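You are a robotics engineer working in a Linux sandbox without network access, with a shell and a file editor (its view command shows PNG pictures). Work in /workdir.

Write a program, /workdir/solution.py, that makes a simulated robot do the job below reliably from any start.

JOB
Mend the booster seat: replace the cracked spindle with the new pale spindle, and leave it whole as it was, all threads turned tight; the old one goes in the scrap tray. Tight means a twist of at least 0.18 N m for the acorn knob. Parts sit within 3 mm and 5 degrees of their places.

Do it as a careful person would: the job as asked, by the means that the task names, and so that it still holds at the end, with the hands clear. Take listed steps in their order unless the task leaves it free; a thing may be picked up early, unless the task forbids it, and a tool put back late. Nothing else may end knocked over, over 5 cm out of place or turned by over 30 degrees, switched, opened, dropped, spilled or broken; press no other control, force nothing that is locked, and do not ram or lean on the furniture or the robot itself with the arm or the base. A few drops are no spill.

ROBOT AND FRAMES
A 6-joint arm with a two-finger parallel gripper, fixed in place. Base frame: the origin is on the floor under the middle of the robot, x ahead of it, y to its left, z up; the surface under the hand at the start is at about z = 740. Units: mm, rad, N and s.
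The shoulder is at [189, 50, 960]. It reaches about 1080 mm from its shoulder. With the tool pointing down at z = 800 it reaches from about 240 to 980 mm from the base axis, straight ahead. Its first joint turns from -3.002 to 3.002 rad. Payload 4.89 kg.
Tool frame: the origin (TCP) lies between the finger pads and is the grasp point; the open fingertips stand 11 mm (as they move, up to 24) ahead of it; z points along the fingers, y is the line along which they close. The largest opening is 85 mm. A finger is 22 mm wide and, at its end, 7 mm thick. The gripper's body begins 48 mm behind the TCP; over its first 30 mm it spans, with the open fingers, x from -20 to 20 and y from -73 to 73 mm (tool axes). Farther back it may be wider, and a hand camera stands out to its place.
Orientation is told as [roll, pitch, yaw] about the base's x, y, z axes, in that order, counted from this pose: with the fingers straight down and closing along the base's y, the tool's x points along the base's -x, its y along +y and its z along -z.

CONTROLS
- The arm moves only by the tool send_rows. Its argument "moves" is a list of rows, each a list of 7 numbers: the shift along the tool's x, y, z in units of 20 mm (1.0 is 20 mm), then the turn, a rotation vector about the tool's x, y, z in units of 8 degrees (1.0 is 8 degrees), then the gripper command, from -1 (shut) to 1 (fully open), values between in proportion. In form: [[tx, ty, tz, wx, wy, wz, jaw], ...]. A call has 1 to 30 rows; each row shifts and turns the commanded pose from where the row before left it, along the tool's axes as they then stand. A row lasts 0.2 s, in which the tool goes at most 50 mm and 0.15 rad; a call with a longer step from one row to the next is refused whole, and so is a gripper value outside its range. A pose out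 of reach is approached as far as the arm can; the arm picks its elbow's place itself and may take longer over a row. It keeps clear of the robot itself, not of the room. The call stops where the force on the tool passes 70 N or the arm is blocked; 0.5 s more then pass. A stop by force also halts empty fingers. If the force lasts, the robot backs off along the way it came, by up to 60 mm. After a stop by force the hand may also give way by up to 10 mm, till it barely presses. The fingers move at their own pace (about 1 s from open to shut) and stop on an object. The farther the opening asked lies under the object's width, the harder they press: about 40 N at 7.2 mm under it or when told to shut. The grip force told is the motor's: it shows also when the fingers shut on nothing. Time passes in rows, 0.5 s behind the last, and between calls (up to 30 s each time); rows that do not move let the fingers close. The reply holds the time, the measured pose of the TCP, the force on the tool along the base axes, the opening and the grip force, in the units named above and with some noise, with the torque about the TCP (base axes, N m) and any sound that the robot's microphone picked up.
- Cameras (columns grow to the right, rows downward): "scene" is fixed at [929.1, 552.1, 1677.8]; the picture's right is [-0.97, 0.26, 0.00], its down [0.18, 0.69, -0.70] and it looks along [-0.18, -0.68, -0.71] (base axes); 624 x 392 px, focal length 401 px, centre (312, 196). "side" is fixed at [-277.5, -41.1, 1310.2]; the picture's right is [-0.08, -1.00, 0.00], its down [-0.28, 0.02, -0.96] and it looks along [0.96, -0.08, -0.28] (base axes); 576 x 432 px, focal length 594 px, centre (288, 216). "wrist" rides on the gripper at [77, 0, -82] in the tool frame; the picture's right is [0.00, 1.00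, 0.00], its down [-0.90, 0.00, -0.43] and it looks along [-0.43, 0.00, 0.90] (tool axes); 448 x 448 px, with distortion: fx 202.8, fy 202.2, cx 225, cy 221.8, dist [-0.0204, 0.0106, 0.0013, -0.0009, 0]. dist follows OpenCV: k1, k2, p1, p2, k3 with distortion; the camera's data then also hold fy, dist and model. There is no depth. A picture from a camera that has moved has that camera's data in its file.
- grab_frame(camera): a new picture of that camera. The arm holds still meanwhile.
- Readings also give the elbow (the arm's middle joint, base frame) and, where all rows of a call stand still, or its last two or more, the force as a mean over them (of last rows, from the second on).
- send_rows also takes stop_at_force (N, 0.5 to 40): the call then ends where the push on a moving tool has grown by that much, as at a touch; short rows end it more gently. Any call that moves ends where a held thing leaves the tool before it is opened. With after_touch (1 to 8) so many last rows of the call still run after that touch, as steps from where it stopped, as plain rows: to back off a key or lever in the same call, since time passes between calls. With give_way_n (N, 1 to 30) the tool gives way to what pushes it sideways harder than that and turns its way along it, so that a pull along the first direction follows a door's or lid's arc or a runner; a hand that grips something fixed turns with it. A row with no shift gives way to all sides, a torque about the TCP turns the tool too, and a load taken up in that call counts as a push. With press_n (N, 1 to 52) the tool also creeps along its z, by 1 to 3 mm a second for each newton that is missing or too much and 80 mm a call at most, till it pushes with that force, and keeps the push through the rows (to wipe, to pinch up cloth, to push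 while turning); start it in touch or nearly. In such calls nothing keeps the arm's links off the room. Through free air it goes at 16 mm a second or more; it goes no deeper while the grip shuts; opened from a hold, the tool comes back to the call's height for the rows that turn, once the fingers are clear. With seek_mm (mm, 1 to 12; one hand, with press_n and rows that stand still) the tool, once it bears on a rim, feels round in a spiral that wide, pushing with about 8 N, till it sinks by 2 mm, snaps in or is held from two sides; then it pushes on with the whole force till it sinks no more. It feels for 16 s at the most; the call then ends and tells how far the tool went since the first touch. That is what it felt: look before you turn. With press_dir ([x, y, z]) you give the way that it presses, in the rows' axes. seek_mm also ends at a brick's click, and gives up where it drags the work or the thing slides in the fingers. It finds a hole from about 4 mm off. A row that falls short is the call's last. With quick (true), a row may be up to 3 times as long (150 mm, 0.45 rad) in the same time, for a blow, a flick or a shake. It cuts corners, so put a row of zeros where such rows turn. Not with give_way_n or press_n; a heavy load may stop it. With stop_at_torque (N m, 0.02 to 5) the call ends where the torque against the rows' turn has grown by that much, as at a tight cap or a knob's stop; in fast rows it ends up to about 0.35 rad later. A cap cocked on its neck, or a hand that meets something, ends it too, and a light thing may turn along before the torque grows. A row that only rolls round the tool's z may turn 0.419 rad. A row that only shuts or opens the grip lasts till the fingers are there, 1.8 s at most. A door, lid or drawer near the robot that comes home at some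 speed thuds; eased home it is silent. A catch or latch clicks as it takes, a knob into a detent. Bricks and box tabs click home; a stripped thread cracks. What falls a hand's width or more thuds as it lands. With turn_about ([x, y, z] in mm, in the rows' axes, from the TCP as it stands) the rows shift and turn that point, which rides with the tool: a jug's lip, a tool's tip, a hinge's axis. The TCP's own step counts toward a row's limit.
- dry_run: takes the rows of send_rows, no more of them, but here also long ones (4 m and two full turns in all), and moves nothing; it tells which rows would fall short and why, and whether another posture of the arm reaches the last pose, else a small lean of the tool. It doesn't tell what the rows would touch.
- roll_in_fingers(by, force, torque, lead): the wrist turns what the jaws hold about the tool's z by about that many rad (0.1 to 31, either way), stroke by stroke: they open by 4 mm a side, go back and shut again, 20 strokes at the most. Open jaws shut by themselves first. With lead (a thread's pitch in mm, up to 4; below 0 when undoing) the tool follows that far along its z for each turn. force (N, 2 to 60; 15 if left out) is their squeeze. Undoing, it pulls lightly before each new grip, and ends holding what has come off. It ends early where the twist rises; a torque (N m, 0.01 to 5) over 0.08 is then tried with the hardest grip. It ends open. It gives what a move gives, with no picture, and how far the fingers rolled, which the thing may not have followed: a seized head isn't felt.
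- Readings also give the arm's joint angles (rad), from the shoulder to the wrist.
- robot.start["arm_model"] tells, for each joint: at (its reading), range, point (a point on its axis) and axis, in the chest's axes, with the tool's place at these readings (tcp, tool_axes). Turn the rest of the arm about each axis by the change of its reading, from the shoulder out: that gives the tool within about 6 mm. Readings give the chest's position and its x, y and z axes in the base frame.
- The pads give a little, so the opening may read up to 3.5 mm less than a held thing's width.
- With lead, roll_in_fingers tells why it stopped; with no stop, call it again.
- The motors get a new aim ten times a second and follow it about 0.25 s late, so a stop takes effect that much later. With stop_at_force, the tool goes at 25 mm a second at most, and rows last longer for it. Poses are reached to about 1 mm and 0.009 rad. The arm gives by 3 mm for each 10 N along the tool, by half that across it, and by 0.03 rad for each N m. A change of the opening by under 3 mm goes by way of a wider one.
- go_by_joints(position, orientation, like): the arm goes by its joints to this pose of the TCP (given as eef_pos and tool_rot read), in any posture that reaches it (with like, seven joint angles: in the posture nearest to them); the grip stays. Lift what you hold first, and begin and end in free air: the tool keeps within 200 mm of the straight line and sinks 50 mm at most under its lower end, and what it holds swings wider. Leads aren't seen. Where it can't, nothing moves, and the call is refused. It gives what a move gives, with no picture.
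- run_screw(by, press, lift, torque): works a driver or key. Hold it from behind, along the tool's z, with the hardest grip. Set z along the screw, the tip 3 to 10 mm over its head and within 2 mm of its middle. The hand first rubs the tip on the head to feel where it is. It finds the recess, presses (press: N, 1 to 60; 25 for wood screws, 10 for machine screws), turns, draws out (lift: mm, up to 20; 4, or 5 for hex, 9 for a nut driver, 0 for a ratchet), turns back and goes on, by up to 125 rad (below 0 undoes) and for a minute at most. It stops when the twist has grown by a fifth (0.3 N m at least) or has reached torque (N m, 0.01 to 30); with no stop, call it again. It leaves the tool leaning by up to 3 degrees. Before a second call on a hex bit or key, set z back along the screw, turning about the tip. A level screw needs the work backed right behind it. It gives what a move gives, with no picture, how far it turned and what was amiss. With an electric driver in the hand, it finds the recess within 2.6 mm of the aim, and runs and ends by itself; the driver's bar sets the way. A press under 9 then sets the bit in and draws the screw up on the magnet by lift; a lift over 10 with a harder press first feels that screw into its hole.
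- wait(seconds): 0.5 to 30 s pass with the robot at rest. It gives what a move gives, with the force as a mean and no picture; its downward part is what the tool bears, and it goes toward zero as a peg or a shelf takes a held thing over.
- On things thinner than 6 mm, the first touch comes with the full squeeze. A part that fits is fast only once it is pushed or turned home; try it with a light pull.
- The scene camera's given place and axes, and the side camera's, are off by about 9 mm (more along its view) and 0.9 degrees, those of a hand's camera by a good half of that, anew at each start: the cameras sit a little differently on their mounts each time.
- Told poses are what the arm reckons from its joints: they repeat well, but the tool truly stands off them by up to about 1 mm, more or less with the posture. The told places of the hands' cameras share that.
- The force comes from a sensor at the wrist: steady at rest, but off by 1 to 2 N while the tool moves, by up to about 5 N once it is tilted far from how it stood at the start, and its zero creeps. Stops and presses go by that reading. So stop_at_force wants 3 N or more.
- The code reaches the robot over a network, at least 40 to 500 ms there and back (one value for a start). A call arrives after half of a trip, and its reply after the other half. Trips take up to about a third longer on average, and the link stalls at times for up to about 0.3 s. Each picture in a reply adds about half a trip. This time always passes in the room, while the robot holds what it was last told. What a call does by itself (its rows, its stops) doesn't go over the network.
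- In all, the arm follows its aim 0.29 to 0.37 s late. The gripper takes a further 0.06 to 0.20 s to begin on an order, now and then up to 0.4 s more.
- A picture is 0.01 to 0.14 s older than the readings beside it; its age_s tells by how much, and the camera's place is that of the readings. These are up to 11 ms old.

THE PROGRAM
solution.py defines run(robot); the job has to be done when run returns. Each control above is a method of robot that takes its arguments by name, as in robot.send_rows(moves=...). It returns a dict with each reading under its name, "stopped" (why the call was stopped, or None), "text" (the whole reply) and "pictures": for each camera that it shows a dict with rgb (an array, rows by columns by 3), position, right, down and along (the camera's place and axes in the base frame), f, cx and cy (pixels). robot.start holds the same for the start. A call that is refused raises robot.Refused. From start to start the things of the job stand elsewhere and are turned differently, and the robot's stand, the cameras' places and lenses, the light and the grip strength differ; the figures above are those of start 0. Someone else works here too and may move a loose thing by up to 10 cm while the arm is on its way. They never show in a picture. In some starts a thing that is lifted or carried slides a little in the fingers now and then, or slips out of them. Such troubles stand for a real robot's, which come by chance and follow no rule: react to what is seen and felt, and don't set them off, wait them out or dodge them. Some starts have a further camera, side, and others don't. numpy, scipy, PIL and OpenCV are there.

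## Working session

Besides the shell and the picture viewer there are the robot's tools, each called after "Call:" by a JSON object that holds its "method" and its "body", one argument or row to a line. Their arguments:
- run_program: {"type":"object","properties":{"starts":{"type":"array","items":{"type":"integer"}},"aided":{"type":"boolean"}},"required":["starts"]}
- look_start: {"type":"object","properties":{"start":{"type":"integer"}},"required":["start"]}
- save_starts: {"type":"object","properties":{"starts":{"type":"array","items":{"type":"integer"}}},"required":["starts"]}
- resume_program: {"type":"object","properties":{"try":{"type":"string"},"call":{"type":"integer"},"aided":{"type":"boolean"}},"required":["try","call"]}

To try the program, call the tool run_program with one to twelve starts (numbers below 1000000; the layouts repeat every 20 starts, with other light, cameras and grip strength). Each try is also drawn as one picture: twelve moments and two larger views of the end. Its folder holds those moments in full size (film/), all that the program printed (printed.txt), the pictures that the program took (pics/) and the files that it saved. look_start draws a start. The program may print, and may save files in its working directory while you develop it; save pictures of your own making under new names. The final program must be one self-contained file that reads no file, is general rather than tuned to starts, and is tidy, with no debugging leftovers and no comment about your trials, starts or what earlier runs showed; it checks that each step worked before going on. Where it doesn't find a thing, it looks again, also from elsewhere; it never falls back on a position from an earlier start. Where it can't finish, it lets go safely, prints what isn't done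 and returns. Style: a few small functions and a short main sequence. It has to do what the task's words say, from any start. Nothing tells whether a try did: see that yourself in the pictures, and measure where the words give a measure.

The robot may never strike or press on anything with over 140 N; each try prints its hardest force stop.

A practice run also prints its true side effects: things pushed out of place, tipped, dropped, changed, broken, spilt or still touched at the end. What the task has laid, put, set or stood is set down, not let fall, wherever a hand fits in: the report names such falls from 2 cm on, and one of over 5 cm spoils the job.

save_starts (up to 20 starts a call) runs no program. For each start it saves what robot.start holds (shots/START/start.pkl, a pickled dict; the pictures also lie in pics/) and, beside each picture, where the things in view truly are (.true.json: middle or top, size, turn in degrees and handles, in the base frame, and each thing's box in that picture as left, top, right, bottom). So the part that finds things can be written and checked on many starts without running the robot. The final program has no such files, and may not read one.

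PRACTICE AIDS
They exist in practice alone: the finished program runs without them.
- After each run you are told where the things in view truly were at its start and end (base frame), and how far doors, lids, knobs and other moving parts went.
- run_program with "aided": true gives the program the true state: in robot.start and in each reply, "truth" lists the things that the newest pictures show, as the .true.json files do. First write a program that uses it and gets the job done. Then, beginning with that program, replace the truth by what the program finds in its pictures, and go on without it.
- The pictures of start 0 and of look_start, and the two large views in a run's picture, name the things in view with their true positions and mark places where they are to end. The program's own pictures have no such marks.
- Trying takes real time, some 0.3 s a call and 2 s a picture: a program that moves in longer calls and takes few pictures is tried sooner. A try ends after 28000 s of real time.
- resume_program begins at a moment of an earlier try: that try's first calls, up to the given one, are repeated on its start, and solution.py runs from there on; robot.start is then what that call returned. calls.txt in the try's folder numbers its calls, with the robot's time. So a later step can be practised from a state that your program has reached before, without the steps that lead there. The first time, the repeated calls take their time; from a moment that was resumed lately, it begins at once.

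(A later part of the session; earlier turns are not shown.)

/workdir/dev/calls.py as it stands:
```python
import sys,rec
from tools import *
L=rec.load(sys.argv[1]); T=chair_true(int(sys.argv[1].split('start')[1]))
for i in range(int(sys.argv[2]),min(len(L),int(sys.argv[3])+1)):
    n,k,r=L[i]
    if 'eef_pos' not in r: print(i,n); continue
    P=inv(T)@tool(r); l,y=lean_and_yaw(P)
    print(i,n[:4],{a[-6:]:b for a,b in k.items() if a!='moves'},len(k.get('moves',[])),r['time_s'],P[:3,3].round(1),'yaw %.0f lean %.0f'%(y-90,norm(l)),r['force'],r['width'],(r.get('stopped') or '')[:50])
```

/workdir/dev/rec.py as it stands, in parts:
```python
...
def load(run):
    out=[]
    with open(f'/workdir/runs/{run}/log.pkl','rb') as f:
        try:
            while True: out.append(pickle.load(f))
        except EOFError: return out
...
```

View /workdir/runs/022_start14/film.png

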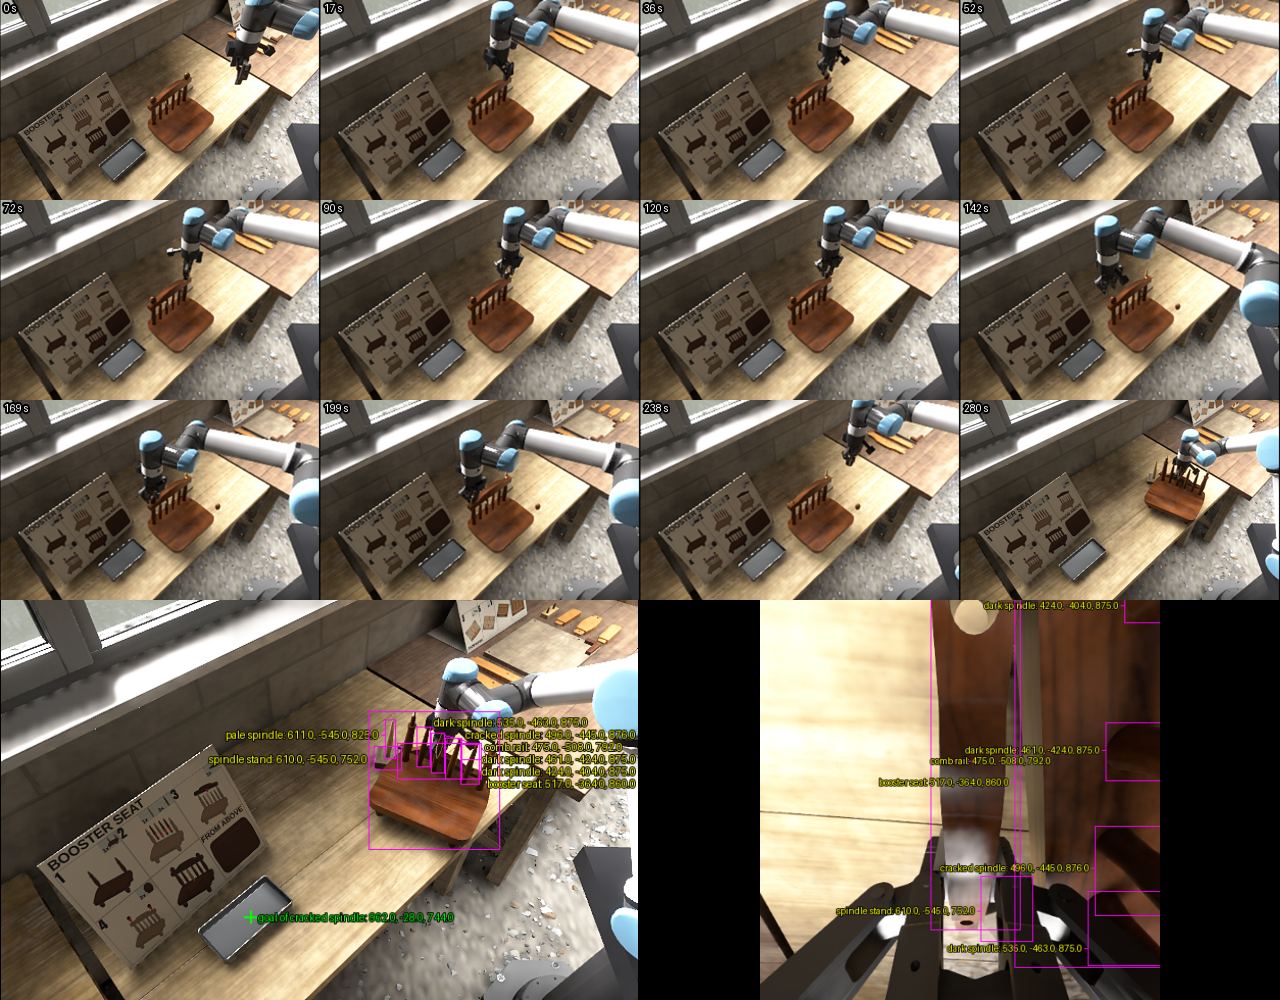

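```bash
cd /workdir/dev; grep -h "find" ../runs/02[12]_*/printed.txt | awk '{print $5,$6,$4,($5=="tray"||$5=="rail")?$6:$7}' | sed 's/ 0\.[0-9]* / /' | head -0; for n in tray "new spindle" knob rail; do echo "== $n"; grep -h "find .*$n" ../runs/02[12]_*/printed.txt | sed -E 's/^([0-9]+) .*find ([0-9.-]+) [a-z ]+ ([0-9.]+).*/\1:\2,\3/' | tr '\n' ' '; echo; done
python3 - <<'E'
import rec
L=rec.load('022_start13')
for i,(n,k,r) in enumerate(L):
    if n=='roll_in_fingers': print(i,k,{a:b for a,b in r.items() if a in('stopped','fingers rolled','ft_torque','width')}); t=r['text']
print(t[:900])
E
python3 calls.py 022_start13 225 275
```

```text
== tray
16:0.73,0.66 165:0.56,0.59 16:0.68,0.64 165:0.57,0.52 174:0.56,0.44 176:0.79,0.43 178:0.79,0.46 180:0.80,0.53 189:0.56,0.43 191:0.80,0.45 193:0.79,0.46 195:0.80,0.53 204:0.57,0.43 206:0.80,0.46 208:0.80,0.48 210:0.80,0.54 16:0.77,0.59 165:0.58,0.51 16:0.71,0.64 165:0.59,0.55 16:0.67,0.76 164:0.53,0.58 16:0.76,0.69 32:0.75,0.68 48:0.75,0.73 64:0.74,0.67 80:0.75,0.71 16:0.64,0.83 166:0.54,0.94 16:0.65,0.91 163:0.42,0.92 16:0.67,0.91 161:0.50,0.90 16:0.54,0.81 163:0.39,0.79 16:0.60,0.83 16:0.63,0.88 16:0.65,0.83 166:0.41,0.87 16:0.61,0.79 164:0.48,0.66 16:0.54,0.91 165:0.35,0.69 171:0.38,0.73 177:0.39,0.64 183:0.38,0.68 189:0.38,0.66 16:0.62,0.82 165:0.45,0.78 16:0.64,0.77 166:0.49,0.96 16:0.63,0.81 163:0.52,0.82 
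== new spindle
16:0.36,0.81 177:0.33,0.91 16:0.40,0.70 222:0.45,0.90 16:0.30,0.86 177:0.21,0.87 179:0.23,0.89 181:0.30,0.76 16:0.56,0.90 177:0.57,0.93 16:0.61,0.85 176:0.57,0.90 16:0.15,0.81 32:0.17,0.77 48:0.17,0.76 64:0.17,0.82 80:0.18,0.77 16:0.68,0.77 178:0.67,0.91 16:0.71,0.82 176:0.68,0.94 16:0.68,0.85 173:0.67,0.90 16:0.65,0.75 175:0.58,0.88 16:0.65,0.84 16:0.73,0.69 16:0.72,0.78 178:0.67,0.90 16:0.59,0.87 177:0.66,0.87 16:0.72,0.72 16:0.60,0.80 177:0.65,0.83 16:0.63,0.72 179:0.63,0.85 16:0.62,0.78 175:0.62,0.90 
== knob
231:0.89,1.00 237:0.88,1.00 308:0.88,1.00 276:0.86,1.00 332:0.86,1.00 233:0.89,1.00 297:0.90,1.00 229:0.88,1.00 303:0.88,1.00 230:0.88,1.00 301:0.88,1.00 230:0.87,1.00 286:0.88,1.00 230:0.87,1.00 286:0.87,1.00 227:0.87,1.00 283:0.87,1.00 229:0.88,1.00 284:0.88,1.00 232:0.87,1.00 287:0.86,1.00 229:0.85,1.00 287:0.85,1.00 231:0.88,1.00 286:0.89,1.00 233:0.88,0.70 289:0.89,0.65 227:0.86,1.00 284:0.87,1.00 294:0.80,1.00 
== rail
208:0.88,0.87 253:0.85,0.86 210:0.89,0.88 206:0.87,0.94 207:0.87,0.96 207:0.79,0.93 207:0.88,0.93 204:0.87,0.97 206:0.84,0.86 209:0.76,0.85 206:0.88,0.95 208:0.90,0.98 210:0.83,0.77 204:0.84,0.89 
277 {'by': 15, 'force': 15, 'torque': 0.3, 'lead': 1} {'stopped': 'the twist at the wrist rose to the torque asked for', 'ft_torque': [0.06, 0.0, 0.0], 'width': 40.8, 'fingers rolled': 7.051}
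278 {'by': 15, 'force': 15, 'torque': 0.3, 'lead': 1} {'stopped': 'the twist at the wrist rose to the torque asked for', 'ft_torque': [-0.06, 0.07, -0.01], 'width': 40.8, 'fingers rolled': 0.0}
331 {'by': 15, 'force': 15, 'torque': 0.3, 'lead': 1} {'stopped': 'the twist at the wrist rose to the torque asked for', 'ft_torque': [0.01, 0.0, 0.0], 'width': 40.8, 'fingers rolled': 4.817}
332 {'by': 15, 'force': 15, 'torque': 0.3, 'lead': 1} {'stopped': 'the twist at the wrist rose to the torque asked for', 'ft_torque': [0.04, 0.03, 0.0], 'width': 40.8, 'fingers rolled': 0.0}
time_s: 796.7
eef_pos: [645.3, -370.7, 1000.7]
tool_rot: [0.0, -0.003, -2.437]
force: [0.2, -0.2, 0.1]
mean force: [0.2, -0.04, 0.02]
ft_torque: [0.04, 0.03, 0.0]
width: 40.8
grip_force: 0.0
joint angles: [-0.757, 0.489, 0.0, 1.321, 1.808, 1.574, 1.677]
elbow: [209.9, -131.8, 1335.0]
chest position: [-0.1, 0.1, 960.0]
chest axes: [[1.0, 0.0, 0.0], [0.0, 1.0, 0.0], [0.0, 0.0, 1.0]]
fingers rolled: 0.0
strokes: 2
stopped: the twist at the wrist rose to the torque asked for
225 send {} 3 470.6 [  0.4   0.5 293.3] yaw -270 lean 0 [0.6, 0.7, -0.4] 45.6 
226 send {} 1 472.3 [  0.4   0.4 293.4] yaw -270 lean 0 [0.4, 0.3, 0.1] 60.4 
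227 send {} 13 476.0 [ 331.9 -121.9  287.3] yaw 0 lean 0 [0.2, 0.4, 0.0] 60.4 
228 send {} 3 477.6 [ 331.8 -121.5  219.8] yaw 0 lean 0 [0.3, 0.6, -0.4] 60.4 
229 grab_frame
230 send {} 1 480.0 [ 331.8 -121.5  219.9] yaw 0 lean 0 [0.3, 0.5, 0.1] 48.4 
231 send {} 5 482.0 [ 332.6 -148.6   91.8] yaw -0 lean 0 [0.2, -0.3, 0.0] 48.4 
232 grab_frame
233 send {} 2 484.2 [ 332.6 -148.2   65. ] yaw -0 lean 0 [0.0, 0.0, 0.5] 48.4 
234 send {} 2 485.6 [ 333.3 -148.9   62.2] yaw -0 lean 0 [0.0, 0.2, 0.4] 48.4 
235 send {'_force': 5} 1 487.9 [ 333.1 -148.6   31.9] yaw -0 lean 0 [0.0, 0.1, 0.2] 48.4 
236 grab_frame
237 send {} 1 490.3 [ 333.1 -148.6   31.9] yaw -0 lean 0 [0.0, 0.5, 0.0] 27.6 
238 send {} 8 492.9 [ 333.2 -148.6  295.5] yaw -0 lean 0 [0.2, 0.4, -0.3] 27.6 
239 send {} 13 496.6 [-104.8   -1.   289.6] yaw 0 lean 0 [-0.2, -0.1, -0.2] 27.6 
240 grab_frame
241 send {} 8 500.0 [-104.9   -1.2  289.6] yaw -187 lean 0 [0.2, 0.6, -0.6] 27.6 
242 grab_frame
243 send {} 2 502.5 [-104.4    0.3  282.7] yaw -187 lean 0 [0.3, 0.7, -0.1] 27.6 
244 send {} 2 504.0 [-104.4    0.3  279.6] yaw -187 lean 0 [0.1, -0.2, -0.4] 27.6 
245 send {} 2 505.5 [-104.5    0.2  277.7] yaw -187 lean 0 [0.4, 0.3, 0.2] 27.6 
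246 send {'_force': 3} 1 507.1 [-104.1    0.   271.4] yaw -187 lean 0 [0.2, -0.2, 0.8] 27.6 stopped in row 1: the force on the tool changed by
247 send {'ress_n': 3} 14 511.3 [-104.6   -0.2  266.1] yaw -137 lean 0 [0.7, 0.7, 2.4] 27.6 
248 grab_frame
249 send {} 1 513.7 [-104.5   -0.2  265. ] yaw -137 lean 0 [0.4, -0.1, 0.0] 38.4 
250 send {} 14 517.6 [-104.9    0.1  265.3] yaw -187 lean 0 [0.3, 0.2, -0.2] 38.8 
251 send {} 1 519.0 [-103.9    0.6  266.1] yaw -187 lean 0 [0.3, 0.4, 0.3] 38.4 
252 send {} 1 521.3 [-104.5    0.6  266.2] yaw -187 lean 0 [3.8, -0.1, 0.3] 26.8 
253 send {'ress_n': 3, 'torque': 0.25} 14 525.5 [-104.7    0.6  265.2] yaw -137 lean 0 [3.3, -0.5, 4.1] 26.8 
254 send {} 1 527.7 [-104.8    0.6  265.2] yaw -137 lean 0 [-0.1, 0.2, 0.0] 38.4 
255 send {} 14 531.7 [-104.7   -0.1  264.1] yaw -187 lean 0 [0.2, 0.0, -0.2] 38.4 
256 send {} 1 533.0 [-104.1    0.4  265.8] yaw -187 lean 0 [0.2, 0.5, -0.2] 38.4 
257 send {} 1 534.6 [-104.8    0.4  266.1] yaw -187 lean 0 [0.5, 0.2, -0.3] 27.6 
258 send {'ress_n': 3, 'torque': 0.25} 14 538.8 [-104.6    0.2  265.1] yaw -137 lean 0 [0.3, 0.3, 4.6] 27.6 
259 send {} 1 541.0 [-104.6    0.2  265.2] yaw -137 lean 0 [0.7, 0.0, -0.3] 38.4 
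260 send {} 14 544.9 [-104.1    0.5  263.8] yaw -186 lean 0 [0.4, 0.6, -0.2] 38.4 
261 send {} 1 546.2 [-104.9   -0.2  264.8] yaw -187 lean 0 [0.6, 0.2, -0.2] 38.4 
262 send {} 1 548.1 [-104.6   -0.3  264.9] yaw -187 lean 0 [0.4, 0.3, -0.1] 27.6 
263 send {'ress_n': 3, 'torque': 0.25} 14 552.3 [-104.3   -0.3  264.1] yaw -136 lean 0 [-0.4, -2.6, 2.8] 27.6 
264 send {} 1 553.9 [-104.6   -0.6  262.4] yaw -137 lean 0 [0.4, 0.0, 0.1] 38.4 
265 send {} 14 557.8 [-104.9   -0.5  262.8] yaw -187 lean 0 [0.3, 0.3, 0.1] 38.4 
266 send {} 1 559.0 [-104.2    0.2  263.8] yaw -187 lean 0 [-0.1, 0.3, -0.5] 38.4 
267 send {} 1 560.7 [-104.7    0.3  263.9] yaw -187 lean 0 [0.3, 0.6, 0.0] 27.2 
268 send {'ress_n': 3, 'torque': 0.25} 14 564.9 [-104.6    0.2  263. ] yaw -136 lean 0 [0.0, 0.9, 2.4] 27.2 
269 send {} 1 566.5 [-104.5    0.5  262.2] yaw -137 lean 0 [0.4, 0.1, 0.0] 38.4 
270 send {} 14 570.4 [-104.6    0.3  262. ] yaw -187 lean 0 [0.1, -0.1, -0.3] 38.4 
271 send {} 1 571.7 [-104.6    0.   262.8] yaw -187 lean 0 [0.6, -0.1, -0.3] 38.4 
272 send {} 1 573.3 [-104.6    0.   262.9] yaw -187 lean 0 [0.1, 0.3, -0.3] 27.6 
273 send {'ress_n': 3, 'torque': 0.25} 14 577.5 [-104.3    0.2  262. ] yaw -137 lean 0 [1.0, -0.1, 2.4] 27.6 
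274 send {} 1 578.9 [-104.4    0.   260.7] yaw -137 lean 0 [0.6, 0.5, -0.3] 38.0 
275 send {} 7 581.4 [-104.4    0.   260.7] yaw 18 lean 0 [0.3, 0.3, 0.3] 38.0 
```

```bash
cd /workdir/dev; grep -h inspect ../runs/022_*/printed.txt | awk '{n=$4" "$5; if($5 ~ /^0\./||$5 ~ /^1\./){n=$4; s=$5}else{s=$6}; a[n]=a[n]" "s} END{for(k in a) print k, a[k]}'; grep -h "inspect.*knob" ../runs/022_*/printed.txt | sed 's/.*tilt//' | tr '\n' ' '; echo; grep -h "inspect" ../runs/022_start13/printed.txt; grep -h "track seat" ../runs/022_*/printed.txt | awk '{print $5}' | sort | head -12 | tr '\n' ' '; echo;  grep -h "track tray" ../runs/022_*/printed.txt | awk '{print $5}' | sort | tr '\n' ' '; echo; grep -h " hold " ../runs/022_*/printed.txt | sed -E 's/.*hold ([0-9.]+) ([a-z ]+) ([0-9.]+).*/\3:\2/' | sort | head -20 | tr '\n' ' '; nproc
```

```text
spindle  0.95 1.00 1.00 1.00 1.00 1.00 0.97 1.00 1.00 0.93 1.00 0.98 0.89 1.00 1.00 0.97 0.99 0.99 1.00 1.00 1.00 0.97 0.99 1.00 0.90 1.00 1.00
left knob  0.85 0.89 0.90 0.77 0.58 0.74 0.61 0.67 0.78
right knob  0.83 0.90 0.87 0.75 0.77 0.81 0.73 0.70 0.86
rail  0.92 0.94 0.90 0.86 0.90 0.90 0.92 0.77 0.85
new spindle  1.00 1.00 0.85 0.98 1.00 0.91 0.89 0.93 0.99
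 0 [ 0.   0.   0.3  0.   0.  -0. ]  0 [-0.   0.   0.3  0.   0.  -0. ]  0 [-0.  0.  0.  0.  0. -0.]  0 [ 0.   0.   0.2  0.   0.  -0. ]  0 [-0.  -0.   0.2  0.   0.  -0. ]  0 [-0.  -0.   0.3  0.   0.  -0. ]  0 [ 0.   0.   0.4  0.   0.  -0. ]  0 [ 0.  -0.   0.6  0.   0.   0. ]  0 [ 0.   0.   0.1  0.   0.  -0. ]  0 [-0.   0.  -2.4  0.   0.   0. ]  0 [0.  0.  0.1 0.  0.  0. ]  0 [ 0.   0.  -1.2  0.   0.   0. ]  0 [-0.   0.  -1.9  0.   0.  -0. ]  0 [ 0.   0.  -2.2  0.   0.  -0. ]  0 [0. 0. 1. 0. 0. 0.]  0 [ 0.   0.   1.1  0.   0.  -0. ]  0 [ 0.   0.   0.3  0.   0.  -0. ]  0 [ 0.   0.   0.6  0.   0.  -0. ] 
339 809s inspect new spindle 0.98 err [-0.  -1.   0.5] tilt 0 [0.  0.  0.  1.5 0.  0. ]
339 809s inspect rail 0.86 err [-0.3  1.   0.1] tilt 0 dyaw -0.1 [0. 0. 0. 0. 0. 0.]
339 809s inspect right knob 0.75 err [0.1 0.9 1. ] tilt 0 [ 0.   0.   0.4  0.   0.  -0. ]
339 809s inspect left knob 0.77 err [0.1 0.4 1.2] tilt 0 [ 0.  -0.   0.6  0.   0.   0. ]
339 809s inspect spindle 0.93 err [-0.4 -0.1  0.6] tilt 0 [ 0.   0.   0.   0.4 -0.  -0. ]
339 809s inspect spindle 1.00 err [0.3 0.  0.6] tilt 0 [ 0.   0.   0.   0.2  0.1 -0. ]
339 809s inspect spindle 0.98 err [-0.2  0.2  0.6] tilt 0 [0. 0. 0. 0. 0. 0.]
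0.57 0.62 0.64 0.67 0.69 0.69 0.69 0.69 0.70 0.72 0.72 0.73 
0.14 0.15 0.17 0.18 0.19 0.56 0.62 0.64 0.71 0.75 0.79 0.85 0.88 0.88 0.88 0.93 0.93 0.94 0.95 0.95 0.95 0.97 0.98 
0.55:cracked spindle 0.55:cracked spindle 0.56:new spindle 0.57:cracked spindle 0.61:left knob 0.62:cracked spindle 0.62:left knob 0.63:left knob 0.64:cracked spindle 0.64:cracked spindle 0.65:left knob 0.67:left knob 0.68:cracked spindle 0.69:cracked spindle 0.69:left knob 0.69:right knob 0.70:cracked spindle 0.70:cracked spindle 0.70:cracked spindle 0.70:cracked spindle 2
```

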